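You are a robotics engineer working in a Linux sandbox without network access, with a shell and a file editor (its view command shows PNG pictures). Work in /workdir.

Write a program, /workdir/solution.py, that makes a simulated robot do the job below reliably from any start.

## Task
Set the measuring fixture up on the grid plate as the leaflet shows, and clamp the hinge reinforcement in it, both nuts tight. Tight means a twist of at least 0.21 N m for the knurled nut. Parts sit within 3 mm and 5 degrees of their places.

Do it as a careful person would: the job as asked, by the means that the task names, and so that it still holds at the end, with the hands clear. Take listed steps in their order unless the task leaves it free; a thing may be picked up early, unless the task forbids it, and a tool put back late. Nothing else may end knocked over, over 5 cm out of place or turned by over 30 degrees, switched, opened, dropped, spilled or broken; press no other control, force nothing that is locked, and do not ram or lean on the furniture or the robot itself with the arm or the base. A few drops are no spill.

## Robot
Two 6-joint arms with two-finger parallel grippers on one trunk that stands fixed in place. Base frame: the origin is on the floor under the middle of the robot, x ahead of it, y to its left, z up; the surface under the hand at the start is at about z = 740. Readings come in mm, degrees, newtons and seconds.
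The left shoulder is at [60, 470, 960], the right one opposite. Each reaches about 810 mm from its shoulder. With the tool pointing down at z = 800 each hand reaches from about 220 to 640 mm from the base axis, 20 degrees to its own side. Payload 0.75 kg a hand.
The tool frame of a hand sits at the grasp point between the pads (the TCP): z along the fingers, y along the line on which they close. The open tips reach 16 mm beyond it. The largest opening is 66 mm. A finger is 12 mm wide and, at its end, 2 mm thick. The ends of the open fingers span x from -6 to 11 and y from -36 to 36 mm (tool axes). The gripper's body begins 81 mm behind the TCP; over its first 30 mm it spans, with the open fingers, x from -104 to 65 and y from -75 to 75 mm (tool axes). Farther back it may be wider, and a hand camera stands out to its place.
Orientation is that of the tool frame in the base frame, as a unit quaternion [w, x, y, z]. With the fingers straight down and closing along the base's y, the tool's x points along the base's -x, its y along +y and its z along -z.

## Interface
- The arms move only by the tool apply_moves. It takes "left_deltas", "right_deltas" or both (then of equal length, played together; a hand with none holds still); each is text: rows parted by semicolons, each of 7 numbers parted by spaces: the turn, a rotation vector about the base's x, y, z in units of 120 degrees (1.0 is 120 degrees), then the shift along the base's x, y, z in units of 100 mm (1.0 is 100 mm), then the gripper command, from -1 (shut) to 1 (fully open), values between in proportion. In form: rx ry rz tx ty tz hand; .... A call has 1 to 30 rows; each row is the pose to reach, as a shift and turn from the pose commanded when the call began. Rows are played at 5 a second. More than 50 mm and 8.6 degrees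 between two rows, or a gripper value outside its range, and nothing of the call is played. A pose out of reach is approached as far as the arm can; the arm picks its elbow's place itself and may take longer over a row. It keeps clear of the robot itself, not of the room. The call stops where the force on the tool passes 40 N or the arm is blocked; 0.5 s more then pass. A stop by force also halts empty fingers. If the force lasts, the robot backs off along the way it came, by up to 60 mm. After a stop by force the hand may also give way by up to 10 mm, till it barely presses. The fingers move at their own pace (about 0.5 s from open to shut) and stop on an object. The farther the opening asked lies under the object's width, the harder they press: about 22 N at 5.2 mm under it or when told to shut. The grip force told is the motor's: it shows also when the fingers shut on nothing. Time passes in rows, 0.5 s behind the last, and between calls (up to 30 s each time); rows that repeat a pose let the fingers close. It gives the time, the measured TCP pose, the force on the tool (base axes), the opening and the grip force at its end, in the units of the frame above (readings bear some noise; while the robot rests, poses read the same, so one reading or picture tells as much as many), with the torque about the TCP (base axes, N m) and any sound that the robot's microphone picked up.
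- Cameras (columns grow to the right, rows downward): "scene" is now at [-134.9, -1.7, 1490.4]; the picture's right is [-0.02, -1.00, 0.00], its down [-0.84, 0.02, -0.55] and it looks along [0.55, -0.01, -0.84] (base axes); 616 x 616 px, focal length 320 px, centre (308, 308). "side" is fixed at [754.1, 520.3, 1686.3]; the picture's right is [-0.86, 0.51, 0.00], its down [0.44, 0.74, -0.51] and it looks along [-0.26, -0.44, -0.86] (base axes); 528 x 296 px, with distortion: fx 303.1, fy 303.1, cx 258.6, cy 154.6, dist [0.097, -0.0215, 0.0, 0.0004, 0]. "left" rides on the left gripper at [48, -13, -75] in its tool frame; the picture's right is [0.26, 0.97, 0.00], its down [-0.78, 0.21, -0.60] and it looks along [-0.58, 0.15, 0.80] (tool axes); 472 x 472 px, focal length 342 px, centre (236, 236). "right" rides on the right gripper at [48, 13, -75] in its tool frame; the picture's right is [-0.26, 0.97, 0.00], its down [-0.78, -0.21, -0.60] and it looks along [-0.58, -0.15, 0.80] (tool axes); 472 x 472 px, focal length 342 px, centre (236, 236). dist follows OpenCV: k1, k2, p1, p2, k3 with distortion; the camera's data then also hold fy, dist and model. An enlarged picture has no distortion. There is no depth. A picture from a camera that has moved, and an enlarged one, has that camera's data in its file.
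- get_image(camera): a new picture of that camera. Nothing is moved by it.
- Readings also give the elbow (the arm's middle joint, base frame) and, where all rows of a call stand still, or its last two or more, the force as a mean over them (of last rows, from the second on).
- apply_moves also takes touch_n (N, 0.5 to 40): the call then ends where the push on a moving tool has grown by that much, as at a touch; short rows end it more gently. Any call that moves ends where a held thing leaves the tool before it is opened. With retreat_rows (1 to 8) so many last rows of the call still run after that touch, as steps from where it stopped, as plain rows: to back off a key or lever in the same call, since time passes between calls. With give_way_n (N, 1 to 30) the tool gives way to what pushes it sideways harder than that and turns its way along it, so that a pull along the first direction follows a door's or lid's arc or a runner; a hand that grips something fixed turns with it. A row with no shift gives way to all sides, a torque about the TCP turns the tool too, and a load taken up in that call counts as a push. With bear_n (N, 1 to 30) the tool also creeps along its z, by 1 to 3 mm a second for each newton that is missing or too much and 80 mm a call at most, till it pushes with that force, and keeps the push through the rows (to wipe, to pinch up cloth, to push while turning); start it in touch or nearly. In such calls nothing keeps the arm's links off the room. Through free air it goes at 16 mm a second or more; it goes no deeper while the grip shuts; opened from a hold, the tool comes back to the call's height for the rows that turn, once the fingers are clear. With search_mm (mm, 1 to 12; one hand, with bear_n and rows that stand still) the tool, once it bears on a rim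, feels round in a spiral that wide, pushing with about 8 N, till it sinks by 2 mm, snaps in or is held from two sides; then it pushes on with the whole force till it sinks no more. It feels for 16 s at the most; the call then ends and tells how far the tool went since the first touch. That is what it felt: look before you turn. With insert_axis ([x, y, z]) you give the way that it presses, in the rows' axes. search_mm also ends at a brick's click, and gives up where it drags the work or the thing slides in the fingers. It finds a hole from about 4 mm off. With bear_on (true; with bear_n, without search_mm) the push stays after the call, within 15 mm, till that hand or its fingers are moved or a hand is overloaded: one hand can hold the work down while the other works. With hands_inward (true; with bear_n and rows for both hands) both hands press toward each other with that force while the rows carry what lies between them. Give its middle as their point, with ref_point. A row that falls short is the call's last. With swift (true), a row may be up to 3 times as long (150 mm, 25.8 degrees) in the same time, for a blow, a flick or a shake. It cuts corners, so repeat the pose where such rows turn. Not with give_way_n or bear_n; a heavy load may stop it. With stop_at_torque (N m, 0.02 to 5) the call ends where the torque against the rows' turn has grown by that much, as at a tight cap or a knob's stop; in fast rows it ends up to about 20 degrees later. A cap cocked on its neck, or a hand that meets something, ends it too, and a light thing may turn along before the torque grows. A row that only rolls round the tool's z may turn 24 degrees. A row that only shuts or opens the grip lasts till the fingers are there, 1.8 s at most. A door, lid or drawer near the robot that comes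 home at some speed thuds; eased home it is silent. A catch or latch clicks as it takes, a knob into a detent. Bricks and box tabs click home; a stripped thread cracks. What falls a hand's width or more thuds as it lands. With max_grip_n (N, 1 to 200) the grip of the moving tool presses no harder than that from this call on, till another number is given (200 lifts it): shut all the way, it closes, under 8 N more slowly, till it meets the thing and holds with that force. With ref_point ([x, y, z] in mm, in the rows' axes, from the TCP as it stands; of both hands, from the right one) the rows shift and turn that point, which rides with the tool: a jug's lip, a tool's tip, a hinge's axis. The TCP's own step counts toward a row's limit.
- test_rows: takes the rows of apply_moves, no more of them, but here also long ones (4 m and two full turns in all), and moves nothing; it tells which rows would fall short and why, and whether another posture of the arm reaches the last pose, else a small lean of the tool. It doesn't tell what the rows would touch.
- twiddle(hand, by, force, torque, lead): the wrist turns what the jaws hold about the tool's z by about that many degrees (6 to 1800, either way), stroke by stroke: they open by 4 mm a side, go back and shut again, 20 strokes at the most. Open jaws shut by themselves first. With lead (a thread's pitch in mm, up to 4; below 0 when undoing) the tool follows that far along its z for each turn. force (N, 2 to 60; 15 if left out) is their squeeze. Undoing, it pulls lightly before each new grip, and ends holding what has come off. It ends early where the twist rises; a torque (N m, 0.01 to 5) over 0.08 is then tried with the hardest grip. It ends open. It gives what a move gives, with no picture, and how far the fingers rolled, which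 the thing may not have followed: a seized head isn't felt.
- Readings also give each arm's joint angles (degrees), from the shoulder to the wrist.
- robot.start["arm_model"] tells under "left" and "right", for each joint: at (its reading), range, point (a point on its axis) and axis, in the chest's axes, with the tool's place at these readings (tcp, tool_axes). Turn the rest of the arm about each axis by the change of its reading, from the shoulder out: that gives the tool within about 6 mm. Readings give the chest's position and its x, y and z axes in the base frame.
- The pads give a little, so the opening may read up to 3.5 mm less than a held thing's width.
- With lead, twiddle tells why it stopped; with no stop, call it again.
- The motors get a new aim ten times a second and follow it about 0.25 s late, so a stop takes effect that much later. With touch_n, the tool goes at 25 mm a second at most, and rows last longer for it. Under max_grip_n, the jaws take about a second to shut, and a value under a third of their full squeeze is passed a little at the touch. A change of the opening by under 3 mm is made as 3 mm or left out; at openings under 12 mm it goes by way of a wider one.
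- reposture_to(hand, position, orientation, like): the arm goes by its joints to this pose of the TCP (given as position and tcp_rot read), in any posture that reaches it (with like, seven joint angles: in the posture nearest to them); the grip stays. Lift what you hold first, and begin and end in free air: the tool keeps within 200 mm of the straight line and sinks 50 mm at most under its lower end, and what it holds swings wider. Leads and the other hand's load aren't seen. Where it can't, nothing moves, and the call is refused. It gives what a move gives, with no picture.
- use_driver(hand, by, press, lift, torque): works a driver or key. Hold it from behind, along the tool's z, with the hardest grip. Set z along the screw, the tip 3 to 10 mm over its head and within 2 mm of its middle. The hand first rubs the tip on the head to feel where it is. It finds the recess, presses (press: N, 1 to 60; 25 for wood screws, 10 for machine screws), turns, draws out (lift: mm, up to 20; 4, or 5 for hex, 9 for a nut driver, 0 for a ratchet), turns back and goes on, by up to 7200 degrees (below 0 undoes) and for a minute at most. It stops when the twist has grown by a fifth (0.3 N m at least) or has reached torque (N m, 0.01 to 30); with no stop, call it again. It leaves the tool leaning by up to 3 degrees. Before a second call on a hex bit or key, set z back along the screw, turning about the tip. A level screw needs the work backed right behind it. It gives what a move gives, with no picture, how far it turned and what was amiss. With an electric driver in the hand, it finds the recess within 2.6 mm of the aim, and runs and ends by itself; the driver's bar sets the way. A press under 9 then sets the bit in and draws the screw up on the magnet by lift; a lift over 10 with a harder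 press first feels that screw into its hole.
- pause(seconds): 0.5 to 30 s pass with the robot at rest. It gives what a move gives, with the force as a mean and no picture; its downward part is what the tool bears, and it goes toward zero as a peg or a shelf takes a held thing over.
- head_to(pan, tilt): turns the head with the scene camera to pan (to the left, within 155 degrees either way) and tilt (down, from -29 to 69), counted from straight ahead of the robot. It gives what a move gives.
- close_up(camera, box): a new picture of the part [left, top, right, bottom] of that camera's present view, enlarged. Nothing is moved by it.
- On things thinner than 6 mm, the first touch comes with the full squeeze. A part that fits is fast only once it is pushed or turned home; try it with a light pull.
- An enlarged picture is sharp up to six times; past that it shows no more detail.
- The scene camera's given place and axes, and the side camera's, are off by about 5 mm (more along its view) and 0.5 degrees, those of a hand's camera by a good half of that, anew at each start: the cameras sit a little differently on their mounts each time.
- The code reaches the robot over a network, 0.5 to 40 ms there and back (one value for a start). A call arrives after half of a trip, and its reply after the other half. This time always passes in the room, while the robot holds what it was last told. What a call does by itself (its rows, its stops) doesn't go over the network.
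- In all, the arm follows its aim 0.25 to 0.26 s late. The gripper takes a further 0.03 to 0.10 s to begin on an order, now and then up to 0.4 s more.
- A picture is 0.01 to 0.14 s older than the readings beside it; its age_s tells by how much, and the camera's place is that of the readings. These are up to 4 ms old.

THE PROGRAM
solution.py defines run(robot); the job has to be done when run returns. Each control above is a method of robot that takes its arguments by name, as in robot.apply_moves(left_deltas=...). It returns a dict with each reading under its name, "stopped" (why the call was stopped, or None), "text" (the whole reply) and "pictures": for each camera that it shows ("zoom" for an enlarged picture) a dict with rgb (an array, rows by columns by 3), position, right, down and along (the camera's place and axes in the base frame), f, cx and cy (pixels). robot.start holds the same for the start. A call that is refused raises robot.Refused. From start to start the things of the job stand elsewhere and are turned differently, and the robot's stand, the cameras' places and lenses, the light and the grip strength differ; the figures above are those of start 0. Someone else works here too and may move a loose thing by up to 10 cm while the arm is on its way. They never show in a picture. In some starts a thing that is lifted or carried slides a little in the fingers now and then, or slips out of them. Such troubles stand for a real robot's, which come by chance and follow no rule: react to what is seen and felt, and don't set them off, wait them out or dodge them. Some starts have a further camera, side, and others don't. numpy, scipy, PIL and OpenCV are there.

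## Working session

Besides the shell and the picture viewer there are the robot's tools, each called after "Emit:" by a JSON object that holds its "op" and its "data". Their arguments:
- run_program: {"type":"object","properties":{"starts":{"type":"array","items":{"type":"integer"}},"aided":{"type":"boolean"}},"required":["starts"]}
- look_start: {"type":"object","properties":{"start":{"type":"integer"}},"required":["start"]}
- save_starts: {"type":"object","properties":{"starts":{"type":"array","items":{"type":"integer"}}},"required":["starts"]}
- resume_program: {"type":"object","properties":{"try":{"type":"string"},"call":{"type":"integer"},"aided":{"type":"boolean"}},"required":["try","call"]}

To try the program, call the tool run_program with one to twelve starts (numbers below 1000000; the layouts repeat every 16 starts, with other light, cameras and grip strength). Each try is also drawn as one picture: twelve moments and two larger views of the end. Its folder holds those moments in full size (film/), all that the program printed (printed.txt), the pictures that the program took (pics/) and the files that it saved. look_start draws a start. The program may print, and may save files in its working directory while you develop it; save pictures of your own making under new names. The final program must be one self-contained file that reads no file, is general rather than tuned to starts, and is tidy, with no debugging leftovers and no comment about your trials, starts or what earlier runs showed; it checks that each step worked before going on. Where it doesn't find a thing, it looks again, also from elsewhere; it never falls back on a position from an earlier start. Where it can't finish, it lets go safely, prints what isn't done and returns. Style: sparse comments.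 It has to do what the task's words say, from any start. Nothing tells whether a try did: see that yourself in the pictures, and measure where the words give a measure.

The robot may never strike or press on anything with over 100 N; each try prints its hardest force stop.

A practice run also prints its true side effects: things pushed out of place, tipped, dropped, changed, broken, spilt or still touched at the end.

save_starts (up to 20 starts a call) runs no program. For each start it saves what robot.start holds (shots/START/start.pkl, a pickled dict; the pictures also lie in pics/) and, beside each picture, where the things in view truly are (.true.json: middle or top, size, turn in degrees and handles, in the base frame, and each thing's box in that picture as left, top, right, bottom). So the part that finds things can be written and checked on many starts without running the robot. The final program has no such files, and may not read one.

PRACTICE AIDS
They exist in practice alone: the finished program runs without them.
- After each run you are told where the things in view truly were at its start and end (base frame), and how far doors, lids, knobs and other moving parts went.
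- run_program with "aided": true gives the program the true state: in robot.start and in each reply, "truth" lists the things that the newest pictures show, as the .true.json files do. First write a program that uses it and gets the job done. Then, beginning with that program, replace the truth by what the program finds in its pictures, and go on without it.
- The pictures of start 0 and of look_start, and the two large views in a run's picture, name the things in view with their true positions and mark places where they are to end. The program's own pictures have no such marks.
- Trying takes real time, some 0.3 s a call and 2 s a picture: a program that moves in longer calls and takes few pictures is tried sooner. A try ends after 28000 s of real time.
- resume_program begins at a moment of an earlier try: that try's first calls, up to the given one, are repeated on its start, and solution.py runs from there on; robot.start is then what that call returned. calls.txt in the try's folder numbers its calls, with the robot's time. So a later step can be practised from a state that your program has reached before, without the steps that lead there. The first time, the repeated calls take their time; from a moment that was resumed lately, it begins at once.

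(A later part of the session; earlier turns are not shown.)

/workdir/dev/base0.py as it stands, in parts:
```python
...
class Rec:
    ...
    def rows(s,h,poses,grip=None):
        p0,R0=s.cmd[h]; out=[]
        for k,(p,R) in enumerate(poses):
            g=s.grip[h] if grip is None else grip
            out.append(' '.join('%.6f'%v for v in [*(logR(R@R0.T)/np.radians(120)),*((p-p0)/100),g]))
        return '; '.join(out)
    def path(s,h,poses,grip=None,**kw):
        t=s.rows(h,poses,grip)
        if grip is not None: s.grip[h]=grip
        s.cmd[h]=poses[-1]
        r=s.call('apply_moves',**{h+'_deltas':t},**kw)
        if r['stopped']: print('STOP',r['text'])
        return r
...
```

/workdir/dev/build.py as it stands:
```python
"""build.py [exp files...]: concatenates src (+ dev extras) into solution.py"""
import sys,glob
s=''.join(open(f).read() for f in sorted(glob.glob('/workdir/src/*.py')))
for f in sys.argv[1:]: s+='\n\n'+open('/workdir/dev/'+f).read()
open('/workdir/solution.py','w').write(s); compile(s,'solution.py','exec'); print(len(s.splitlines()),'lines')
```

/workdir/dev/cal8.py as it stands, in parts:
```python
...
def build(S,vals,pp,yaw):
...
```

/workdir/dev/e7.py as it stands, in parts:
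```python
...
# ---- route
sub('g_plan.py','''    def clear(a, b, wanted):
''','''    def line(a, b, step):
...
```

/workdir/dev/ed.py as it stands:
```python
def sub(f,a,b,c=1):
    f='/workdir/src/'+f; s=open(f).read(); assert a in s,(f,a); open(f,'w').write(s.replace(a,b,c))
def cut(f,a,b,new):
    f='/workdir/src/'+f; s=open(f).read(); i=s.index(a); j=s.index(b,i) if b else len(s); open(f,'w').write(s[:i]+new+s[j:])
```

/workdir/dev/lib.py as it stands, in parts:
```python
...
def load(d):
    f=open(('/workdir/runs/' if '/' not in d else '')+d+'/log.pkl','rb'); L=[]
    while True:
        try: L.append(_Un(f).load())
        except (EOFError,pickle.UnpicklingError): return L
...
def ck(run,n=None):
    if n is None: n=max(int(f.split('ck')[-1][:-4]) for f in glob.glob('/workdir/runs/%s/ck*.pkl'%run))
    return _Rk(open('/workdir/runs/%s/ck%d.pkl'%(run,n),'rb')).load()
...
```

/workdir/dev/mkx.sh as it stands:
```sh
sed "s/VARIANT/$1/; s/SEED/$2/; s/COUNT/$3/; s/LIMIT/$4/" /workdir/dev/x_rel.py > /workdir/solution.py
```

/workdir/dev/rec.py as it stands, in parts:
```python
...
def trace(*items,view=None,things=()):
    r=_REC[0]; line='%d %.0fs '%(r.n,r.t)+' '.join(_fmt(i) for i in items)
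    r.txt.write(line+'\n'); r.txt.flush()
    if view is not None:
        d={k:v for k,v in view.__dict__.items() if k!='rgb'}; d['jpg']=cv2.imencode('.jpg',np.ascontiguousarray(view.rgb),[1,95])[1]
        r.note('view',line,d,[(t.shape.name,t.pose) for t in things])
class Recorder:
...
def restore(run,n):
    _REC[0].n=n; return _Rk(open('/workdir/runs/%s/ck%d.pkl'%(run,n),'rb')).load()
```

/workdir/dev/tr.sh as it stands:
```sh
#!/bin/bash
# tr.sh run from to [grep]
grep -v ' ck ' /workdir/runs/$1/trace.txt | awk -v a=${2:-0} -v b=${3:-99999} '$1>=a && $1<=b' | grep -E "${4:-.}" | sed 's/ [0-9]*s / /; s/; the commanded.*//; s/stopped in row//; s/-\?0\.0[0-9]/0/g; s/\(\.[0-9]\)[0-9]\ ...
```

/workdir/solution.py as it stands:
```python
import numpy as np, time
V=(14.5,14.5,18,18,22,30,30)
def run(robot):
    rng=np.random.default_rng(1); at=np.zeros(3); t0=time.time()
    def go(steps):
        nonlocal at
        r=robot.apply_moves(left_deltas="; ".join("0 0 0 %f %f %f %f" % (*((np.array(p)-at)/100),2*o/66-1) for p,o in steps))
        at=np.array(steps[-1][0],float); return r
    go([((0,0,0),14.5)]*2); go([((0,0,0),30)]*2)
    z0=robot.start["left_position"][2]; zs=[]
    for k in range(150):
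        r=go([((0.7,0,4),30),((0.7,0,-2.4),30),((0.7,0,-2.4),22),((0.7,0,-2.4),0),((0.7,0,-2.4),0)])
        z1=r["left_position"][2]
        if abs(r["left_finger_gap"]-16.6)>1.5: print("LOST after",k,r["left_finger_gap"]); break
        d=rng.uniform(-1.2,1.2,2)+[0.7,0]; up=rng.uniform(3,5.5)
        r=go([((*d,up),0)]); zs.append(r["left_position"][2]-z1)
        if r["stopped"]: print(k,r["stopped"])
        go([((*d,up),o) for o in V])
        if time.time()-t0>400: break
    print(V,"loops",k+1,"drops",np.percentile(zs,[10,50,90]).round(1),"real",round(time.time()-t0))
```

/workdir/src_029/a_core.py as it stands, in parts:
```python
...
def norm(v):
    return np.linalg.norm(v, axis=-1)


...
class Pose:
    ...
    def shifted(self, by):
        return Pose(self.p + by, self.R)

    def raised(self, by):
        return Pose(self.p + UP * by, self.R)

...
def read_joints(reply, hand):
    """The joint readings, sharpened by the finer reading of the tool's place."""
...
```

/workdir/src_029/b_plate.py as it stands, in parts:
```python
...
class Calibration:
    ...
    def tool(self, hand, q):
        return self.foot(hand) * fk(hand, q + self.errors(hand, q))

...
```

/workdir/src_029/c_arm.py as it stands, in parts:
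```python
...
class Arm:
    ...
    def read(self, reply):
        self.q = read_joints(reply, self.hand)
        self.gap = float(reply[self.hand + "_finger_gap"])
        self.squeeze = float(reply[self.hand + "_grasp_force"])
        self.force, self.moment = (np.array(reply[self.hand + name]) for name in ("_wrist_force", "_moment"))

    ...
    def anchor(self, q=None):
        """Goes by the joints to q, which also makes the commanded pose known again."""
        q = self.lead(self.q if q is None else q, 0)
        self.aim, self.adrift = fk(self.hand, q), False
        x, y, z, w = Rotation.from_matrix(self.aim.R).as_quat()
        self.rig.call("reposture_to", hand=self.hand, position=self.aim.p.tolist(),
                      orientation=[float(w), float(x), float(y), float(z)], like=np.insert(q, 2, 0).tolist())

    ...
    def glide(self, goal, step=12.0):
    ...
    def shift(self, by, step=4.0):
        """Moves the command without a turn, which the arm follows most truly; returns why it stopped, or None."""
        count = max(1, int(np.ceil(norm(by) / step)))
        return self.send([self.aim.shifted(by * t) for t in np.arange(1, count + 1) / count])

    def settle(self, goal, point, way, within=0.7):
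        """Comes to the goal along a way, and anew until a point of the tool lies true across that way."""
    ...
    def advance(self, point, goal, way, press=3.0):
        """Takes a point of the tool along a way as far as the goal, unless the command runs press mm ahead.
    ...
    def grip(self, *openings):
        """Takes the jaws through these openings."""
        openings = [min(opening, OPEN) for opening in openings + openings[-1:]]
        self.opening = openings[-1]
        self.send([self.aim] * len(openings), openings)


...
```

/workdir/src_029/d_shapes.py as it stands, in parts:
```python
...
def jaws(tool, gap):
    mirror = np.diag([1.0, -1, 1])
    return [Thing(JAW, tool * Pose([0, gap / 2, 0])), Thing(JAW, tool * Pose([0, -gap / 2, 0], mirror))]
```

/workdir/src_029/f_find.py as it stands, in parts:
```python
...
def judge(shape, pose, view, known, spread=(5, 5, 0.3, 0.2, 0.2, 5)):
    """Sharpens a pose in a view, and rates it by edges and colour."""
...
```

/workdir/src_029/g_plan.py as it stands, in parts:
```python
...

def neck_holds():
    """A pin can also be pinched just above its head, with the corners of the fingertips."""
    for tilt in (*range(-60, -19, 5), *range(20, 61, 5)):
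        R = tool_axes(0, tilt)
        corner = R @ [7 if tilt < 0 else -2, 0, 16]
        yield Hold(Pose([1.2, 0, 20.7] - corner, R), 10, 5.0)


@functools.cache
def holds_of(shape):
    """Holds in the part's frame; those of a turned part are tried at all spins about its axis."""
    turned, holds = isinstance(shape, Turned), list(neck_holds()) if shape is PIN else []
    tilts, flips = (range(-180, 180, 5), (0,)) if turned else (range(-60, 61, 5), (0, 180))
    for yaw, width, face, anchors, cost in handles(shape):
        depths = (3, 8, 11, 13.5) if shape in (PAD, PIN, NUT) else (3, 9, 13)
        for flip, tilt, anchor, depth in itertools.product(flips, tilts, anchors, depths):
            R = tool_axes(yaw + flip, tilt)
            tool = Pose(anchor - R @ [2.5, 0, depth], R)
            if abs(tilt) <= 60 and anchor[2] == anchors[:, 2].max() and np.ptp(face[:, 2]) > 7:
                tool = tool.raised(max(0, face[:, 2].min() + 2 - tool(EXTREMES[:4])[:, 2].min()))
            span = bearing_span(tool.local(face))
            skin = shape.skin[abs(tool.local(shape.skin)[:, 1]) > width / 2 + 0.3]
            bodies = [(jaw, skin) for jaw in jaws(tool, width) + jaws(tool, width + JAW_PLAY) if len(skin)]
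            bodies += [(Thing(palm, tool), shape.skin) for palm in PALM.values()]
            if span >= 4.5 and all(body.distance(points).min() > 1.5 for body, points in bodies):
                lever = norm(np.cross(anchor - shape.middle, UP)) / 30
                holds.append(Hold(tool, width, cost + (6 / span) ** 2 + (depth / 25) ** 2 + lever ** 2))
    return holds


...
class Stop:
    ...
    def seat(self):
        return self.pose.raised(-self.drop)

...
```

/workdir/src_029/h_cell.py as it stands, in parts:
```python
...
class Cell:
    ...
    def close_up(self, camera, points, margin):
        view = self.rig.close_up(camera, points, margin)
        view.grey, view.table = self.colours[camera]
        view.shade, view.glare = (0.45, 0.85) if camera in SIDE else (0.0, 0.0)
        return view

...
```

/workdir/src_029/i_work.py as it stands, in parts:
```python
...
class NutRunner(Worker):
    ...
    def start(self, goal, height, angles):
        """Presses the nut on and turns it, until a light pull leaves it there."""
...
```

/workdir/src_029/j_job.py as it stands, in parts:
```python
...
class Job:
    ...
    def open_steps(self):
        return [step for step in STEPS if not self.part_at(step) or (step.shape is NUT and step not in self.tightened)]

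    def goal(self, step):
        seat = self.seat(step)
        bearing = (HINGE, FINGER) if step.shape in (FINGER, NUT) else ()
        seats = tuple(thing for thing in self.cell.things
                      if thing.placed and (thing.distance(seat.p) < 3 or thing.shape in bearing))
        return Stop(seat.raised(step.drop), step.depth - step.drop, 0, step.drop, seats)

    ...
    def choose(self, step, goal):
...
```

Emit:
{"op": "resume_program", "data": {"try": "029_start29", "call": 331}}

```text
start 29: the program ran to its end; ended at 515 s after 42 calls; force stops 0; side effects: fx column1 is still touched; fx pin1 is still touched; picture: runs/034_start29/film.png
truly, at the start (base frame, mm): short gold column middle [520.0, 416.0, 762.0], turned 35.0 degrees; locating pin middle [358.0, 202.0, 749.0], turned 89.0 degrees; short gold column middle [330.0, 342.0, 762.0], turned 61.0 degrees; rest pad middle [449.0, 243.0, 750.0], turned -47.0 degrees; tall blue column middle [499.0, 252.0, 751.0], turned -4.0 degrees; locating pin middle [701.0, 401.0, 757.0], turned 115.0 degrees; tall blue column middle [471.0, 512.0, 772.0], turned -33.0 degrees; reference sphere middle [565.0, 497.0, 776.0], turned 30.0 degrees; reference sphere middle [516.0, 508.0, 776.0], turned 103.0 degrees; hinge reinforcement middle [634.0, -326.0, 755.0], turned 172.0 degrees; short black spacer middle [418.0, -138.0, 761.0], turned 98.0 degrees; clamp finger middle [533.0, -189.0, 745.0], turned 38.0 degrees; long white spacer middle [353.0, 30.0, 771.0], turned -59.0 degrees; clamp finger middle [284.0, -81.0, 745.0], turned 122.0 degrees; knurled nut middle [509.0, -434.0, 748.0], turned 0.0 degrees; knurled nut middle [656.0, -171.0, 748.0], turned 170.0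 degrees
truly, at the end (base frame, mm): short gold column middle [555.0, 145.0, 768.0], turned 11.0 degrees; locating pin middle [358.0, 202.0, 749.0], turned 89.0 degrees; short gold column middle [505.0, 144.0, 769.0], turned 52.0 degrees; rest pad middle [554.0, 145.0, 790.0], turned -90.0 degrees; tall blue column middle [555.0, -5.0, 778.0], turned 166.0 degrees; locating pin middle [505.0, 143.0, 797.0], turned 80.0 degrees; tall blue column middle [505.0, -5.0, 778.0], turned -26.0 degrees; rest pad middle [555.0, -5.0, 810.0], turned -49.0 degrees; reference sphere middle [565.0, 497.0, 776.0], turned 30.0 degrees; reference sphere middle [516.0, 508.0, 776.0], turned 103.0 degrees; hinge reinforcement middle [634.0, -326.0, 755.0], turned 172.0 degrees; short black spacer middle [418.0, -138.0, 761.0], turned 98.0 degrees; clamp finger middle [533.0, -189.0, 745.0], turned 38.0 degrees; long white spacer middle [353.0, 30.0, 771.0], turned -59.0 degrees; clamp finger middle [284.0, -81.0, 745.0], turned 122.0 degrees; knurled nut middle [509.0, -434.0, 748.0], turned 0.0 degrees
LOST after 13 18.3
(14.5, 14.5, 18, 18, 22, 30, 30) loops 14 drops [-0.4 -0.1  0. ] real 102
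```

```bash
cd /workdir; cat > dev/x_rel.py <<'E'
import numpy as np, time
V=VARIANT
def run(robot):
    rng=np.random.default_rng(SEED); at=np.zeros(3); t0=time.time()
    def go(steps):
        nonlocal at
        r=robot.apply_moves(left_deltas="; ".join("0 0 0 %f %f %f %f" % (*((np.array(p)-at)/100),2*o/66-1) for p,o in steps))
        at=np.array(steps[-1][0],float); return r
    go([((0,0,0),14.5)]*2); go([((0,0,0),30)]*2)
    want=np.array(robot.start["left_position"])+[0.9,0.6,-1.0]; zs=[]; g=np.array([0.7,0,0.]); U=np.array([0,0,1.])
    for k in range(COUNT):
        r=go([(g+11*U,30),(g+11*U,30),(g+4*U,30),(g,30),(g,22),(g,0),(g,0)])
        p=np.array(r["left_position"])
        if r["left_finger_gap"]<10: print("LOST after",k,r["left_finger_gap"]); break
        d=np.r_[rng.uniform(-1.2,1.2,2),rng.uniform(1.5,3.5)]
        r=go([(g+d+7*U,0),(g+d+7*U,0),(g+d+3*U,0),(g+d,0)]); zs.append(r["left_position"][2]-p[2])
        if r["stopped"]: print(k,r["stopped"])
        go([(g+d,o) for o in V])
        g+=0.5*(want-p)
        if time.time()-t0>LIMIT: break
    print(V,"loops",k+1,"drops",np.percentile(zs,[10,50,90]).round(1),"real",round(time.time()-t0),g)
E
sh dev/mkx.sh "(14.5,14.5,18,18,22,30,30)" 1 150 500
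```

```text
(no output)
```

Emit:
{"op": "resume_program", "data": {"try": "029_start29", "call": 331}}

```text
start 29: the program ran to its end; ended at 855 s after 185 calls; force stops 2, the hardest at 40 N; side effects: none; picture: runs/035_start29/film.png
truly, at the start (base frame, mm): short gold column middle [520.0, 416.0, 762.0], turned 35.0 degrees; locating pin middle [358.0, 202.0, 749.0], turned 89.0 degrees; short gold column middle [330.0, 342.0, 762.0], turned 61.0 degrees; rest pad middle [449.0, 243.0, 750.0], turned -47.0 degrees; tall blue column middle [499.0, 252.0, 751.0], turned -4.0 degrees; locating pin middle [701.0, 401.0, 757.0], turned 115.0 degrees; tall blue column middle [471.0, 512.0, 772.0], turned -33.0 degrees; reference sphere middle [565.0, 497.0, 776.0], turned 30.0 degrees; reference sphere middle [516.0, 508.0, 776.0], turned 103.0 degrees; hinge reinforcement middle [634.0, -326.0, 755.0], turned 172.0 degrees; short black spacer middle [418.0, -138.0, 761.0], turned 98.0 degrees; clamp finger middle [533.0, -189.0, 745.0], turned 38.0 degrees; long white spacer middle [353.0, 30.0, 771.0], turned -59.0 degrees; clamp finger middle [284.0, -81.0, 745.0], turned 122.0 degrees; knurled nut middle [509.0, -434.0, 748.0], turned 0.0 degrees; knurled nut middle [656.0, -171.0, 748.0], turned 170.0 degrees
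truly, at the end (base frame, mm): short gold column middle [555.0, 145.0, 768.0], turned 11.0 degrees; locating pin middle [358.0, 202.0, 749.0], turned 89.0 degrees; short gold column middle [505.0, 145.0, 768.0], turned 72.0 degrees; rest pad middle [554.0, 145.0, 790.0], turned -90.0 degrees; tall blue column middle [555.0, -5.0, 778.0], turned 166.0 degrees; locating pin middle [505.0, 145.0, 796.0], turned 88.0 degrees; tall blue column middle [505.0, -5.0, 778.0], turned -26.0 degrees; rest pad middle [555.0, -5.0, 810.0], turned -49.0 degrees; reference sphere middle [565.0, 497.0, 776.0], turned 30.0 degrees; reference sphere middle [516.0, 508.0, 776.0], turned 103.0 degrees; hinge reinforcement middle [634.0, -326.0, 755.0], turned 172.0 degrees; short black spacer middle [418.0, -138.0, 761.0], turned 98.0 degrees; clamp finger middle [533.0, -189.0, 745.0], turned 38.0 degrees; long white spacer middle [353.0, 30.0, 771.0], turned -59.0 degrees; clamp finger middle [284.0, -81.0, 745.0], turned 122.0 degrees; knurled nut middle [509.0, -434.0, 748.0], turned 0.0 degrees
(14.5, 14.5, 18, 18, 22, 30, 30) loops 61 drops [-0.5  0.1  0.5] real 503 [  0.55   7.5  -17.15]
```

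```bash
cd /workdir; for r in runs/0[0-2][0-9]_*; do f=$r/solution.py; [ -f $f ] && echo "${r:5:3} $(grep -A8 'def release' $f | grep -E 'grip|open' | grep -v '"""' | tr -s ' ' | tr '\n' ' ' | cut -c1-200)"; done | sort -u | awk '{k=$1; $1=""; if($0!=p) print k,$0; p=$0}'; cat > dev/r2.py <<'E'
import glob,re,numpy as np,collections
for f in sorted(glob.glob('/workdir/runs/0[0-2][0-9]_*/trace.txt')):
    L=[l for l in open(f) if ' ck ' not in l]; name=None; c=collections.Counter(); bad=[]
    for k,l in enumerate(L):
        if '=====' in l: name=' '.join(l.split('=====')[1].split()[:2])
        if (' home ' in l or ' down ' in l) and k+1<len(L):
            nx=L[k+1]
            if ' look ' in nx:
                sc=float(nx.split()[-1]); c[name.split()[-1] if name else '?']+=1
                if sc<0.35: bad.append((name,l.split()[0],'home' if ' home ' in l else 'down'))
    if bad: print(f.split('/')[3],dict(c),bad[:5])
E
python3 dev/r2.py
```

```text
017  self.arm.grip(width + JAW_PLAY)
022  self.arm.grip(width - 3.5, width - 3.5, width, width, width + 4, width + JAW_PLAY)
027  self.arm.grip(*np.maximum(self.width + np.array([-3.5, -3.5, 0, 0, 4, JAW_PLAY]), 12))
027_start16 {'column': 5, 'pad': 2, 'pin': 2, 'spacer': 3, 'reinforcement': 1, 'finger': 3} [('hinge reinforcement', '446', 'home')]
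027_start30 {'knurled': 1, 'column': 6, 'pin': 3, 'pad': 3, 'spacer': 2, 'reinforcement': 2, 'finger': 2} [('hinge reinforcement', '739', 'down'), ('hinge reinforcement', '808', 'home')]
028_start20 {'column': 4, 'pad': 2, 'pin': 2, 'spacer': 3, 'reinforcement': 2, 'finger': 3, 'nut': 4, 'sphere': 5} [('reference sphere', '1415', 'home'), ('reference sphere', '1509', 'home')]
028_start26 {'column': 5, 'pad': 2} [('rest pad', '302', 'home')]
029_start21 {'column': 5, 'pad': 3, 'pin': 2} [('locating pin', '406', 'home')]
029_start29 {'column': 4, 'pad': 2, 'pin': 2} [('locating pin', '331', 'home')]
```

```bash
cd /workdir; ls -d runs/01[5-9]* runs/02[0-6]* | tr '\n' ' '; echo; for r in runs/01[7-9]* runs/02[0-6]*; do echo "$r homes $(grep -c ' home' $r/trace.txt 2>/dev/null) : $(grep -A1 ' home' $r/trace.txt 2>/dev/null| grep -v home | grep -v '^--' | awk '$NF<0.35' | head -3 | tr '\n' ';' | cut -c1-200)"; done; ls dev | tr '\n' ' '
```

```text
runs/015_start0 runs/016_start0 runs/017_start0 runs/017_start12 runs/017_start13 runs/017_start7 runs/018_start13 runs/019_start7 runs/020_start0 runs/021_start12 runs/022_start0 runs/022_start12 runs/022_start13 runs/022_start7 runs/023_start13 runs/024_start13 runs/025_start7 runs/026_start14 
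runs/017_start0 homes 6 : 
runs/017_start12 homes 1 : 
runs/017_start13 homes 13 : 258 300s hover [-2.4 0.9 0.07] -0.46 0.00;
runs/017_start7 homes 9 : 391 452s hover [4.2 2.8 0.1] 0.03 0.09;
runs/018_start13 homes  : 
runs/019_start7 homes  : 
runs/020_start0 homes 0 : 
runs/021_start12 homes 0 : 
runs/022_start0 homes 5 : 
runs/022_start12 homes 153 : 
runs/022_start13 homes 13 : 
runs/022_start7 homes 14 : 
runs/023_start13 homes 0 : 
runs/024_start13 homes 0 : 
runs/025_start7 homes 0 : 
runs/026_start14 homes  : 
a10.py a11.py a12.py a9.py an1.py an2.py an3.py an4.py an5.py base0.py build.py cal5.py cal7.py cal8.py cal9.py ck.py col.py dims.py e1.py e2.py e3.py e4.py e5.py e6.py e7.py ed.py f1.py f2.py f3.py fr0.py fr1.py fr2.py fr3.py g1.py h1.py h2.py h3.py k1.py k2.py k3.py kin0.py leaf.py lib.py lint.py m4.py m5.py maps.py meas1.py meas2.py meas3.py mkx.sh n1.py n2.py n3.py n4.py n5.py nutlog.py p1.py p2.py p3.py p4.py p5.py pall.sh q1.py r1.py r2.py rec.py s1.py s2.py s3.py sheet.py stats.py steps.py t1.py tr.sh v1.py v2.py v3.py v4.py v5.py v6.py v7.py v8.py v9.py views.py why.py x10.py x11.py x12.py x13.py x6.py x7.py x8.py x9.py x_rel.py 
```

```bash
cd /workdir; dev/tr.sh 017_start13 235 259 | tail -9; dev/tr.sh 017_start7 370 392 | tail -8; for r in 018_start13 019_start7 020_start0 021_start12; do echo "-- $r"; tail -22 runs/$r/solution.py | grep -vE "^\s*$" | tail -12 | cut -c1-170; head -c 700 runs/$r/printed.txt; done
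```

```text
235 in hand 0.8 [-0.1 0 -0.4] [0 0 0]
237 in hand 0.8 [0 0 0] [0 0 0]
243 enter [0 0 0] [1.7 -1.8 1.2] 0.4 4.3
245 in hand 0.8 [0 0 0] [0 0 0]
250 enter [0 0 0] [-0.3 0.5 -5.3] 0.4 0
254 home [2.4 -0.6 0.3] 0.2 4.9 [-0.1 0.8 6.9]
258 hover [-2.4 0.9 0] -0.4 0
259 SOUND heard: thud, thud
370 in hand 0.6 [0.2 0 -0.1] [-0.2 0.3 0.1]
375 enter [0 0 0] [1.4 1.2 -0.7] 0.1 5.2
377 in hand 0.7 [0 0 0] [-0.1 -0.1 0]
384 enter [0 0 0] [-0.4 -0.2 -4.9] 0 0
387 home [1.2 0.8 0.5] 0.1 4.0 [-17.4 21.4 6.7]
391 hover [4.2 2.8 0.1] 0 0
-- 018_start13
    L=[]; f=open('/workdir/runs/017_start13/log.pkl','rb')
    class U(_pk.Unpickler):
        def persistent_load(s,i): return None
    while True:
        l=U(f).load()
        if l[0]=='apply_moves' and l[3] in(255,256,257): L.append(l[1]['left_deltas'])
        if l[0]=='apply_moves' and l[3]==257: break
    pic(); robot.apply_moves(left_deltas=L[0]); pic(); r=robot.apply_moves(left_deltas=L[1]); pic()
    rows=np.array([x.split() for x in L[2].split(';')],float); last=np.zeros(7); p=np.array(r['left_position'])
    for row in rows[:5]:
        r=robot.apply_moves(left_deltas=' '.join('%f'%v for v in np.r_[(row-last)[:6],row[6]])); last=row; pic(); print((np.array(r['left_position'])-p).round(1))
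    cv2.imwrite('/workdir/tmp/a.png',np.vstack([np.hstack(ims[:4]),np.hstack(ims[4:])])[...,::-1])
[-2.7  3.4  9.9]
[-7.7  7.5 17.6]
[-11.6  10.7  25.6]
[-15.7  14.9  33.4]
[-21.2  19.6  40.9]
-- 019_start7
    ims=[]
    def pic():
        ims.append(robot.get_image(camera='left')['pictures']['left']['rgb'][::-1,::-1][120:420,90:390].copy())
        ims.append(cv2.resize(robot.close_up(camera='scene',box=[300,265,410,375])['pictures']['zoom']['rgb'],(300,300)))
    f=open('/workdir/runs/017_start7/log.pkl','rb')
    class U(_pk.Unpickler):
        def persistent_load(s,i): return None
    while True:
        l=U(f).load()
        if l[0]=='apply_moves' and l[3]==390: break
    pic(); r=robot.apply_moves(**l[1]); print(r['left_position'],l[2]['left_position'],l[1]); pic(); robot.pause(seconds=1); pic(); robot.pause(seconds=20); pic()
    cv2.imwrite('/workdir/tmp/a.png',np.vstack([np.hstack(ims[::2]),np.hstack(ims[1::2])])[...,::-1])
[480.5, -29.6, 857.1] [480.8, -29.7, 856.2] {'left_deltas': '-0.015017 -0.010027 -0.001138 -0.013555 0.007446 0.340120 -0.090909; -0.014866 -0.009845 -0.001276 -0.048767 0.049159 0.403453 -0.090909; -0.014711 -0.009667 -0.001389 -0.083864 0.090875 0.466807 -0.090909; -0.014551 -0.009494 -0.001479 -0.118853 0.132585 0.530185 -0.090909; -0.014386 -0.009325 -0.001548 -0.153739 0.174285 0.593589 -0.090909; -0.013880 -0.009540 -0.002261 -0.188528 0.215972 0.657021 -0.090909; -0.013707 -0.009380 -0.002296 -0.223222 0.257641 0.720483 -0.090909'}
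-- 020_start0
    robot=Recorder(robot); rig=Rig(robot); arm=rig.arms['left']
    p=np.array((540,90,900.)); q0=ik('left',p,tool_axes(azimuth_from('left',p)+20,30)); arm.anchor(q0); print(q0)
    def play(cs):
        poses=[arm.aim]+[fk('left',c) for c in cs]; arm.send(poses[1:])
    rng=np.random.default_rng(1); e2=np.eye(6)[1]; c=arm.lead(q0,0)
    for mode in (0,1,2):
        for k in range(45):
            way=np.where(abs(arm.q-q0)>1.5,np.sign(q0-arm.q),rng.choice([-1,1],6)); size=rng.uniform(0,.5,6); before=arm.q; c1=arm.lead(before+way*size,way); e0=c-arm.lea
            if mode==0: play([c1])
            if mode==1: play([c1-2*d,c1-d,c1])
            if mode==2: play([c1-2*d-.25*way,c1-d-.12*way,c1,c1-d,c1])
            c=c1; robot.note('step',mode,way,size,arm.q-before,e0)
[ 42.14  38.14  68.55 -16.1   46.6   32.1 ]
-- 021_start12
    robot=Recorder(robot); rig=Rig(robot); arm=rig.arms['left']; rng=np.random.default_rng(0)
    rig.arms['right'].anchor(PARK['right']); q0=ik('left',np.array([400,300,900.]),tool_axes(-20,10)); arm.anchor(q0); n=0; shown=0
    while n<260:
        p=np.array([rng.uniform(230,520),rng.uniform(-130,650),rng.uniform(760,880)]); R=tool_axes(rng.uniform(-180,180),rng.uniform(0,62)); q=ik('left',p,R)
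        if not within_limits(q) or strain(q)>3: continue
        if n%3 and chain('left',q)[1][4][0]>260: continue
        n+=1; poses=[fk('left',q0+(q-q0)*t) for t in np.linspace(0,1,9)[1:]]
        text='; '.join(' '.join('%.5f'%v for v in (*turn_of(a.R@arm.aim.R.T)/120,*(a.p-arm.aim.p)/100,1)) for a in poses)
        try: r=robot.test_rows(left_deltas=text)
        except robot.Refused as e: print(e); continue
        robot.note('probe',q,r['text'])
        if n==1 or ('short' in r['text'] and shown<2): shown+=n>1; print(list(r),r['text'][:500])
['stopped', 'text', 'every row is in reach', 'pictures'] every row is in reach
['stopped', 'text', 'left hand would fall short', 'pictures'] left hand would fall short: row 8 (row 8: the arm would meet the robot's body; short by 19.0 mm and 6.0 degrees; no clear posture reaches the last pose from here; it does with the tool turned by [-6.0, 29.0, 6.0] degrees about the base axes)
['stopped', 'text', 'left hand would fall short', 'pictures'] left hand would fall short: row 8 (row 8: the arm would meet the robot's body; short by 10.0 mm and 5.0 degrees; no clear posture reaches the last pose from here; it does with the tool turned by [-3.0, 13.0, 7.0] degrees about the base axes)
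```

```bash
cd /workdir; for r in runs/02[2-9]_*; do [ -f $r/trace.txt ] && grep -v ' ck ' $r/trace.txt | awk -v r=${r:5} '/=====/{p=($0~/pin/); s=$0} p&&/ grasp /{ if (s !~ /pin [0-3]\./) print r,s,"|",$0}' | sed 's/ [0-9]*s / /g; s/===== locating//' | cut -c1-150; done
```

```text
027_start3 356  pin 4.32 ((left 40)) 0.00 | 367 grasp [1.8 -0.4 12.2] 16.30 32.80
027_start30 175  pin 8.29 ((right 30)) 0.00 | 184 grasp [5.7 0.3 11.2] 16.50 33.50
027_start5 435  pin 4.87 ((left 45)) 0.00 | 444 grasp [0.3 0.2 12.5] 16.40 28.60
028_start20 300  pin 7.77 ((left 25)) 0.00 | 313 grasp [1.2 -0.2 18.8] 16.80 20.10
028_start20 323  pin 7.95 ((left 40)) 0.00 | 334 grasp [4.5 -0.4 13.4] 16.80 22.80
028_start25 378  pin 8.69 ((left 50)) 0.00 | 387 grasp [0.8 -0.7 12.7] 16.50 29.70
029_start19 383  pin 5.00 ((left 45)) 0.00 | 392 grasp [0.7 -0.4 12.1] 16.50 24.90
029_start19 412  pin 9.89 ((left 40) (right 20)) 0.00 | 423 grasp [4.2 0.01 12.9] 16.50 24.70
029_start21 378  pin 4.89 ((left 45)) 0.00 | 387 grasp [0.5 0.8 12.0] 16.50 32.60
029_start21 427  pin 12.01 ((right 55)) -12 | 436 grasp [4.0 -0.5 18.7] 0.00 24.90
029_start29 349  pin 10.49 ((left 55)) 0.00 | 358 grasp [5.0 0.7 19.0] 0.00 18.40
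029_start29 374  pin 10.47 ((left 50)) 0.00 | 385 grasp [4.6 0.06 20.1] 0.00 18.20
029_start29 436  pin 4.66 ((left 60)) 0.00 | 446 grasp [2.4 -0.09 12.5] 16.70 23.40
```

```bash
cd /workdir; cat dev/pall.sh; sed -n 1,60p dev/p1.py; grep -l neck dev/e*.py; grep -B3 -A3 "neck" dev/e*.py | grep -E '^\S+[-:]#' | head
```

```text
#!/bin/bash
cd /workdir/dev; echo ${@:-0 1 2 4 7 9 10 11 12 13 14 15} | tr ' ' '\n' | OMP_NUM_THREADS=1 OPENBLAS_NUM_THREADS=1 xargs -P2 -n1 timeout 250 python3 p1.py 2>&1 | cut -c1-330 | tail -22
from lib import *
import time
def world(L):
    rig,things=layout(L)
    if L==14: [t for t in things if t.shape is PAD and t.pose.p[1]<0][0].pose=Pose([393,-169,760],rx(180)); [t for t in things if t.shape is PIN and t.pose.p[2]>745][0].pose.p[1]-=0
    for t in things: t.depth=PEGS[t.shape] if in_hole(t.shape,t.pose) else 0
    job=Job.__new__(Job); job.cell=Cell.__new__(Cell); job.cell.rig=job.rig=rig; job.cell.things=things; job.cell.arms=rig.arms
    job.reachable,job.strandings=set(),dict.fromkeys(PARTS,0)
    return job
def short(sh): return sh.name.split()[-1 if sh in(PAD,PIN,NUT,SPHERE,FINGER) else 0][:4]
def simulate(job):
    import lib; out=[]; last=[]; lib.trace=lambda *a,**k:last.append(a)
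    for n in range(50):
        if not (steps:=job.open_steps()): break
        step=steps[0]; goal=job.goal(step); t1=time.time()
        try: part,m=job.choose(step,goal)
        except Trouble as e:
            out.append('FAIL-'+short(step.shape)); part=[t for t in job.cell.things if t.loose and t.shape is step.shape][0]; part.pose=goal.seat; part.placed=True; continue
        dt='(%.0fs)'%(time.time()-t1) if time.time()-t1>5 else ''
        if m.stop.shoved: out.append('SHOVE-%s by %s %.1f tilt %d %s%s'%(short(m.stop.shoved.shape),short(part.shape),last[-1][2],tilt_of(m.place),m.stop.shove[:2].round().astype(int),dt)); m.stop.shoved.pose=m.stop.shoved.pose.shifted(m.stop.shove-7*unit(m.stop.shove)); continue
        c=last[-1][2]; final=m.stop is goal
        if not final or c>6 or dt: out.append('%s:%.0f%s%d%s%s%s%s'%(short(part.shape),c,m.hand[0].upper(),tilt_of(m.pick),'s' if m.start.skew else '','n' if m.hold.width==10 else '','' if final else '>H' if m.stop.depth else '>T' if m.stop.pose.lean<45 else '>L',dt))
        part.pose=m.stop.seat; part.placed=final; part.depth=m.stop.depth+m.stop.drop; job.reachable.discard(part)
    return n,out
if __name__=='__main__':
  for L in (map(int,sys.argv[1:]) if sys.argv[1:] else LAY):
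    t0=time.time(); n,out=simulate(world(L)); print(L,'%d moves %.0fs'%(n,time.time()-t0),*out,flush=True)
dev/e7.py
```

```bash
cd /workdir; python3 - <<'E'
import sys; sys.path.insert(0,'dev')
from ed import *
cut('g_plan.py','def neck_holds():','@functools.cache\ndef holds_of','')
sub('g_plan.py','list(neck_holds()) if shape is PIN else []','[]')
E
cd dev; timeout 560 ./pall.sh 2 13 14 5; cat > n6.py <<'E'
from lib import *
import time,lib
lib.trace=lambda *a,**k:print('  ',*a)
for run,n in (('029_start21',425),('029_start21',None),('029_start29',349),('029_start29',372)):
    job=ck(run,n); cell=job.cell
    step=job.open_steps()[0]
    print(run,n,[(np.round(t.middle),np.round(t.pose.R[:,2],2)) for t in cell.things if t.shape is PIN and t.loose])
    t=time.time()
    try: job.choose(step,job.goal(step))
    except Exception as e: print('  ',repr(e)[:100])
    print(time.time()-t)
E
ls ../runs/029_start21/ck4[12]* ../runs/029_start29/ck3[4-7]*; sed -n '/^def ck/,/^def /p' lib.py
```

```text
  File "all_src", line 2476, in open_steps
AttributeError: 'Job' object has no attribute 'tightened'
Traceback (most recent call last):
  File "/workdir/dev/p1.py", line 27, in <module>
    t0=time.time(); n,out=simulate(world(L)); print(L,'%d moves %.0fs'%(n,time.time()-t0),*out,flush=True)
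                                   ~~~~~^^^
  File "/workdir/dev/p1.py", line 4, in world
    rig,things=layout(L)
               ~~~~~~^^^
  File "/workdir/dev/lib.py", line 60, in layout
    things=[Thing(SH[n],Pose(p,R),placed=pl) for n,p,R,pl in pickle.load(open('/workdir/tmp/layouts.pkl','rb'))[L]]
                                                             ~~~~~~~~~~~~~~~~~~~~~~~~~~~~~~~~~~~~~~~~~~~~~~~~~~^^^
KeyError: 5
Traceback (most recent call last):
  File "/workdir/dev/p1.py", line 27, in <module>
    t0=time.time(); n,out=simulate(world(L)); print(L,'%d moves %.0fs'%(n,time.time()-t0),*out,flush=True)
                          ~~~~~~~~^^^^^^^^^^
  File "/workdir/dev/p1.py", line 14, in simulate
    if not (steps:=job.open_steps()): break
                   ~~~~~~~~~~~~~~^^
  File "all_src", line 2476, in open_steps
AttributeError: 'Job' object has no attribute 'tightened'
../runs/029_start21/ck427.pkl
../runs/029_start29/ck349.pkl
../runs/029_start29/ck374.pkl
def ck(run,n=None):
    if n is None: n=max(int(f.split('ck')[-1][:-4]) for f in glob.glob('/workdir/runs/%s/ck*.pkl'%run))
    return _Rk(open('/workdir/runs/%s/ck%d.pkl'%(run,n),'rb')).load()
def trace(*a,**k): pass
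```

```bash
cd /workdir/dev; sed -i 's/    job.reachable,job.strandings=set(),dict.fromkeys(PARTS,0)/    job.reachable,job.strandings=set(),dict.fromkeys(PARTS,0); job.tightened={s:True for s in STEPS}\n    for a in rig.arms.values(): a.burden=0/' p1.py; sed -i 's/425/427/; s/372/374/' n6.py; timeout 400 ./pall.sh 2 13 14 9; python3 n6.py
```

```text
13 19 moves 12s gold:0L15(5s) hing:7R15>T fing:8R50s nut:6R0>T
2 19 moves 13s gold:4L40(5s) blac:6R20>T hing:7R15>T(6s) fing:8R55
9 21 moves 13s blue:6L15>H blue:8L55 pad:9L35>H pin:9L50 hing:10R-45>T fing:9R0>T fing:6R-35 sphe:6L-60
14 24 moves 22s SHOVE-nut by whit 16.3 tilt 40 [ 34 -58](12s) pin:8R30>T blue:7L40>H blue:12L50>H pad:19R55>L hing:7R20>T fing:7R50 nut:7R60 sphe:13L55>H
029_start21 427 [(array([ 662., -165.,  749.]), array([ 0.17, -0.99,  0.  ]))]
   AttributeError("'NoneType' object has no attribute 'Refused'")
1.8505442142486572
029_start21 None [(array([ 664., -153.,  749.]), array([ 0.65, -0.76,  0.  ]))]
   AttributeError("'NoneType' object has no attribute 'Refused'")
0.4363987445831299
029_start29 349 [(array([360., 200., 749.]), array([ 1.  , -0.03,  0.  ])), (array([346., 219., 749.]), array([-1.  , -0.08, -0.  ]))]
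   ===== shove locating pin 1.8889277853212398 locating pin [-25.11  -6.73   0.  ]
14.182770490646362
029_start29 374 [(array([346., 225., 749.]), array([-1.  , -0.08, -0.  ])), (array([344., 198., 749.]), array([ 0.88,  0.48, -0.  ]))]
   ===== locating pin 11.47121264561371 [('left', 10)] 0.0
22.328882217407227
```

```bash
cd /workdir; cat > dev/x14.py <<'E'
def run(robot):
    robot=Recorder(robot); job=restore('029_start29',308); cell=job.cell; arm=cell.arms['left']; rng=np.random.default_rng(SEED)
    for a in cell.arms.values(): a.read(robot.start)
    arm.aim=fk('left',arm.q); base=arm.tool.shifted(np.array([1.3,0.9,-2.4])); arm.adrift=False
    arm.grip(14.5); arm.grip(30); arm.shift(UP*30); arm.anchor(); t0=_tm.time(); last=None
    for V,count in PLAN:
        offs=[]
        for k in range(count):
            arm.settle(base.raised(3),PINCH,-UP,1.5); arm.advance(PINCH,base.raised(0.6)(PINCH),-UP); arm.grip(24,0)
            if arm.gap<10: print('LOST',last); return
            g=arm.tool; d=rz(rng.uniform(0,360))[:,0]*OFF
            arm.glide(g.raised(5.5),3); arm.glide(g.shifted(d+UP*2.5),2)
            last=(V,k,(arm.tool.p-g.p).round(1),d.round(1)); offs.append(arm.tool.p-g.p); trace('trial',*last)
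            arm.grip(*V)
        offs=np.array(offs); print(V,count,np.percentile(norm(offs[:,:2]),[10,50,90]),np.percentile(offs[:,2],[10,50,90]),round(_tm.time()-t0))
E
cat > dev/mkx.sh <<'E'
cd /workdir/dev; sed "s/PLAN/$1/; s/SEED/$2/; s/OFF/$3/" x14.py > x_tmp.py; python3 build.py rec.py x_tmp.py
E
sh dev/mkx.sh "[((14.5,14.5,30),25),((30,),25),((14.5,14.5,18,18,22,30),25)]" 1 2.5
```

```text
2734 lines
```

Emit:
{"op": "resume_program", "data": {"try": "029_start29", "call": 331}}

```text
start 29: the program crashed; ended at 541 s after 87 calls; force stops 0; side effects: none; picture: runs/036_start29/film.png
truly, at the start (base frame, mm): short gold column middle [520.0, 416.0, 762.0], turned 35.0 degrees; locating pin middle [358.0, 202.0, 749.0], turned 89.0 degrees; short gold column middle [330.0, 342.0, 762.0], turned 61.0 degrees; rest pad middle [449.0, 243.0, 750.0], turned -47.0 degrees; tall blue column middle [499.0, 252.0, 751.0], turned -4.0 degrees; locating pin middle [701.0, 401.0, 757.0], turned 115.0 degrees; tall blue column middle [471.0, 512.0, 772.0], turned -33.0 degrees; reference sphere middle [565.0, 497.0, 776.0], turned 30.0 degrees; reference sphere middle [516.0, 508.0, 776.0], turned 103.0 degrees; hinge reinforcement middle [634.0, -326.0, 755.0], turned 172.0 degrees; short black spacer middle [418.0, -138.0, 761.0], turned 98.0 degrees; clamp finger middle [533.0, -189.0, 745.0], turned 38.0 degrees; long white spacer middle [353.0, 30.0, 771.0], turned -59.0 degrees; clamp finger middle [284.0, -81.0, 745.0], turned 122.0 degrees; knurled nut middle [509.0, -434.0, 748.0], turned 0.0 degrees; knurled nut middle [656.0, -171.0, 748.0], turned 170.0 degrees
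truly, at the end (base frame, mm): short gold column middle [555.0, 145.0, 768.0], turned 11.0 degrees; locating pin middle [358.0, 202.0, 749.0], turned 89.0 degrees; short gold column middle [505.0, 145.0, 768.0], turned 57.0 degrees; rest pad middle [554.0, 145.0, 790.0], turned -90.0 degrees; tall blue column middle [555.0, -5.0, 778.0], turned 166.0 degrees; locating pin middle [455.0, 198.0, 768.0], turned 3.0 degrees; tall blue column middle [505.0, -5.0, 778.0], turned -26.0 degrees; rest pad middle [555.0, -5.0, 810.0], turned -49.0 degrees; reference sphere middle [565.0, 497.0, 776.0], turned 30.0 degrees; reference sphere middle [516.0, 508.0, 776.0], turned 103.0 degrees; hinge reinforcement middle [634.0, -326.0, 755.0], turned 172.0 degrees; short black spacer middle [418.0, -138.0, 761.0], turned 98.0 degrees; clamp finger middle [533.0, -189.0, 745.0], turned 38.0 degrees; long white spacer middle [353.0, 30.0, 771.0], turned -59.0 degrees; clamp finger middle [284.0, -81.0, 745.0], turned 122.0 degrees; knurled nut middle [509.0, -434.0, 748.0], turned 0.0 degrees
Traceback (most recent call last):
  File "solution.py", line 2731, in run
    arm.glide(g.raised(5.5),3); arm.glide(g.shifted(d+UP*2.5),2)
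    ~~~~~~~~~^^^^^^^^^^^^^^^^^
  File "solution.py", line 599, in glide
    raise Trouble("the %s hand was stopped" % self.hand)
<run_path>.Trouble: the left hand was stopped
```

```bash
cd /workdir; cut -c1-150 runs/036_start29/trace.txt | grep -v settle | tail -12; cd dev; python3 - <<'E'
from lib import *
cal=ck('029_start29',308).cell.rig.calibration
L=[l for l in load('036_start29') if l[0]=='apply_moves']
for l in L[-14:]:
    q=read_joints(l[2],'left'); rows=l[1]['left_deltas'].split(';')
    print(l[3],len(rows),np.round(np.array(rows[-1].split(),float)[3:]*100,1),np.round(cal.tool('left',q).p,1),np.round(l[2]['left_wrist_force']),l[2]['left_finger_gap'],l[2]['left_grasp_force'],(l[2]['stopped'] or '')[-30:])
E
```

```text
318 451s trial (14.50 14.50 30) 0 [-1.6 0.3 3.3] [-2.5 -0.2 0.00]
325 459s trial (14.50 14.50 30) 1 [1.1 -1.0 2.2] [2.4 -0.8 0.00]
333 468s trial (14.50 14.50 30) 2 [0.7 0.8 3.0] [1.5 2.0 0.00]
340 477s trial (14.50 14.50 30) 3 [1.3 -0.6 2.5] [2.4 -0.8 0.00]
347 485s trial (14.50 14.50 30) 4 [-2.1 1.5 1.7] [-0.9 2.3 0.00]
354 493s trial (14.50 14.50 30) 5 [-1.5 0.7 3.2] [-2.2 1.2 0.00]
361 501s trial (14.50 14.50 30) 6 [1.1 -1.7 2.3] [1.2 -2.2 0.00]
368 510s trial (14.50 14.50 30) 7 [-2.5 1.4 2.9] [-2.1 1.4 0.00]
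375 518s trial (14.50 14.50 30) 8 [-1.9 -0.6 2.2] [-2.4 -0.8 0.00]
382 525s trial (14.50 14.50 30) 9 [1.9 -1.1 2.9] [2.5 0.4 0.00]
389 533s trial (14.50 14.50 30) 10 [0.8 -0.5 3.0] [0.1 -2.5 0.00]
395 541s STOP stopped in row 2 (left hand): the held thing left the tool; the commanded pose is now the measured one
382 2 [  -0.5    3.9  -25.5 -100. ] [505.5 146.7 809.3] [-9.  4.  6.] 20.1 22.9 
383 4 [ 0.   0.   0.  -9.1] [505.5 146.6 809.3] [ 3. -1. -0.] 30.1 0.0 
384 2 [-1.2 -0.5 28.6 -9.1] [505.2 147.6 818.6] [ 13. -10. -10.] 30.1 0.0 
385 3 [ -5.1   0.5 -31.4  -9.1] [504.5 147.8 810.1] [1. 0. 6.] 30.1 0.0 
386 1 [ 0.   0.  -2.1 -9.1] [504.7 147.9 807.8] [ 1. -1.  6.] 30.1 0.0 
387 3 [   0.    0.    0. -100.] [504.4 148.3 807. ] [-2.  2.  4.] 20.1 22.6 
388 2 [   7.6   -3.4   31.  -100. ] [504.4 148.2 812.4] [ 6. -5. -9.] 16.7 23.4 
389 2 [  -4.3   -0.9  -25.6 -100. ] [505.2 147.8 810. ] [-11.   8.   6.] 16.7 22.7 
390 4 [ 0.   0.   0.  -9.1] [504.7 148.4 809.1] [-1.  3. -0.] 30.1 0.0 
391 2 [ 4.3 -0.4 32.5 -9.1] [505.6 147.8 819.3] [  1.   0. -10.] 30.1 0.0 
392 3 [ -7.5   4.7 -35.9  -9.1] [504.7 148.5 810.1] [1. 1. 6.] 30.1 0.1 
393 1 [ 0.   0.  -2.1 -9.1] [504.9 148.8 808.2] [2. 0. 6.] 30.1 0.0 
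394 3 [   0.    0.    0. -100.] [504.5 149.  807.4] [-4.  4.  8.] 17.7 22.9 
395 2 [   7.7   -2.7   31.5 -100. ] [505.6 148.8 815.8] [-3.  1.  0.] 0.0 18.4 d pose is now the measured one
```

```bash
cd /workdir; sed -i 's/1.3,0.9,-2.4/1.0,-0.5,-0.2/' dev/x14.py; sh dev/mkx.sh "[((14.5,14.5,30),25),((30,),25),((14.5,14.5,18,18,22,30),25)]" 2 2.5
```

```text
2734 lines
```

Emit:
{"op": "resume_program", "data": {"try": "029_start29", "call": 331}}

```text
start 29: the program ran to its end; ended at 531 s after 77 calls; force stops 0; side effects: fx column1 is still touched; picture: runs/037_start29/film.png
truly, at the start (base frame, mm): short gold column middle [520.0, 416.0, 762.0], turned 35.0 degrees; locating pin middle [358.0, 202.0, 749.0], turned 89.0 degrees; short gold column middle [330.0, 342.0, 762.0], turned 61.0 degrees; rest pad middle [449.0, 243.0, 750.0], turned -47.0 degrees; tall blue column middle [499.0, 252.0, 751.0], turned -4.0 degrees; locating pin middle [701.0, 401.0, 757.0], turned 115.0 degrees; tall blue column middle [471.0, 512.0, 772.0], turned -33.0 degrees; reference sphere middle [565.0, 497.0, 776.0], turned 30.0 degrees; reference sphere middle [516.0, 508.0, 776.0], turned 103.0 degrees; hinge reinforcement middle [634.0, -326.0, 755.0], turned 172.0 degrees; short black spacer middle [418.0, -138.0, 761.0], turned 98.0 degrees; clamp finger middle [533.0, -189.0, 745.0], turned 38.0 degrees; long white spacer middle [353.0, 30.0, 771.0], turned -59.0 degrees; clamp finger middle [284.0, -81.0, 745.0], turned 122.0 degrees; knurled nut middle [509.0, -434.0, 748.0], turned 0.0 degrees; knurled nut middle [656.0, -171.0, 748.0], turned 170.0 degrees
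truly, at the end (base frame, mm): short gold column middle [555.0, 145.0, 768.0], turned 11.0 degrees; locating pin middle [358.0, 202.0, 749.0], turned 89.0 degrees; short gold column middle [505.0, 145.0, 768.0], turned 56.0 degrees; rest pad middle [554.0, 145.0, 790.0], turned -90.0 degrees; tall blue column middle [555.0, -5.0, 778.0], turned 166.0 degrees; locating pin middle [540.0, 16.0, 769.0], turned -52.0 degrees; tall blue column middle [505.0, -5.0, 778.0], turned -26.0 degrees; rest pad middle [555.0, -5.0, 810.0], turned -49.0 degrees; reference sphere middle [565.0, 497.0, 776.0], turned 30.0 degrees; reference sphere middle [516.0, 508.0, 776.0], turned 103.0 degrees; hinge reinforcement middle [634.0, -326.0, 755.0], turned 172.0 degrees; short black spacer middle [418.0, -138.0, 761.0], turned 98.0 degrees; clamp finger middle [533.0, -189.0, 745.0], turned 38.0 degrees; long white spacer middle [353.0, 30.0, 771.0], turned -59.0 degrees; clamp finger middle [284.0, -81.0, 745.0], turned 122.0 degrees; knurled nut middle [509.0, -434.0, 748.0], turned 0.0 degrees
LOST ((14.5, 14.5, 30), 9, array([-1. , -0.5,  2.9]), array([-1.4, -2.1,  0. ]))
```

```bash
cd /workdir; cat > dev/x14.py <<'E'
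def run(robot):
    robot=Recorder(robot); job=restore('029_start29',308); cell=job.cell; arm=cell.arms['left']; rng=np.random.default_rng(SEED)
    for a in cell.arms.values(): a.read(robot.start)
    arm.aim=fk('left',arm.q); base=arm.tool.shifted(np.array([1.0,0.3,-0.2])); arm.adrift=False
    arm.grip(14.5); arm.grip(30); arm.shift(UP*30); arm.anchor(); t0=_tm.time(); last=None; seat=job.seat(STEPS[6])
    for V,up,count in PLAN:
        offs=[]; highs=[]
        for k in range(count):
            arm.settle(base.raised(3),PINCH,-UP,1.5)
            if k%3==1:
                view=cell.close_up('left',seat(PIN.corners),8); s=judge(PIN,seat,view,jaws(arm.tool,arm.gap),(1,1,4,3,3,0.1)); highs.append(s.pose.p[2]-seat.p[2])
            arm.advance(PINCH,base.raised(0.6)(PINCH),-UP); arm.grip(24,0)
            if arm.gap<10: print('LOST',last,np.round(highs,1)); return
            g=arm.tool; d=rz(rng.uniform(0,360))[:,0]*OFF
            arm.glide(g.raised(up+2.5),3); arm.glide(g.shifted(d+UP*up),2)
            last=(V,k,(arm.tool.p-g.p).round(1),d.round(1)); offs.append(arm.tool.p-g.p); trace('trial',*last)
            arm.grip(*V)
        offs=np.array(offs); print(V,count,np.percentile(norm(offs[:,:2]),[10,50,90]),np.percentile(offs[:,2],[10,50,90]),np.round(highs,1),round(_tm.time()-t0))
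E
sh dev/mkx.sh "[((30,),5.5,50)]" 3 2.2
```

```text
2737 lines
```

Emit:
{"op": "resume_program", "data": {"try": "029_start29", "call": 331}}

```text
start 29: the program ran to its end; ended at 457 s after 17 calls; force stops 0; side effects: fx column1 is still touched; picture: runs/038_start29/film.png
truly, at the start (base frame, mm): short gold column middle [520.0, 416.0, 762.0], turned 35.0 degrees; locating pin middle [358.0, 202.0, 749.0], turned 89.0 degrees; short gold column middle [330.0, 342.0, 762.0], turned 61.0 degrees; rest pad middle [449.0, 243.0, 750.0], turned -47.0 degrees; tall blue column middle [499.0, 252.0, 751.0], turned -4.0 degrees; locating pin middle [701.0, 401.0, 757.0], turned 115.0 degrees; tall blue column middle [471.0, 512.0, 772.0], turned -33.0 degrees; reference sphere middle [565.0, 497.0, 776.0], turned 30.0 degrees; reference sphere middle [516.0, 508.0, 776.0], turned 103.0 degrees; hinge reinforcement middle [634.0, -326.0, 755.0], turned 172.0 degrees; short black spacer middle [418.0, -138.0, 761.0], turned 98.0 degrees; clamp finger middle [533.0, -189.0, 745.0], turned 38.0 degrees; long white spacer middle [353.0, 30.0, 771.0], turned -59.0 degrees; clamp finger middle [284.0, -81.0, 745.0], turned 122.0 degrees; knurled nut middle [509.0, -434.0, 748.0], turned 0.0 degrees; knurled nut middle [656.0, -171.0, 748.0], turned 170.0 degrees
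truly, at the end (base frame, mm): short gold column middle [555.0, 145.0, 768.0], turned 11.0 degrees; locating pin middle [358.0, 202.0, 749.0], turned 89.0 degrees; short gold column middle [505.0, 146.0, 768.0], turned 56.0 degrees; rest pad middle [554.0, 145.0, 790.0], turned -90.0 degrees; tall blue column middle [555.0, -5.0, 778.0], turned 166.0 degrees; locating pin middle [455.0, 147.0, 768.0], turned -170.0 degrees; tall blue column middle [505.0, -5.0, 778.0], turned -26.0 degrees; rest pad middle [555.0, -5.0, 810.0], turned -49.0 degrees; reference sphere middle [565.0, 497.0, 776.0], turned 30.0 degrees; reference sphere middle [516.0, 508.0, 776.0], turned 103.0 degrees; hinge reinforcement middle [634.0, -326.0, 755.0], turned 172.0 degrees; short black spacer middle [418.0, -138.0, 761.0], turned 98.0 degrees; clamp finger middle [533.0, -189.0, 745.0], turned 38.0 degrees; long white spacer middle [353.0, 30.0, 771.0], turned -59.0 degrees; clamp finger middle [284.0, -81.0, 745.0], turned 122.0 degrees; knurled nut middle [509.0, -434.0, 748.0], turned 0.0 degrees
LOST ((30,), 0, array([-0.1,  0.4,  5.1]), array([1.9, 1.1, 0. ])) [-0.3]
```

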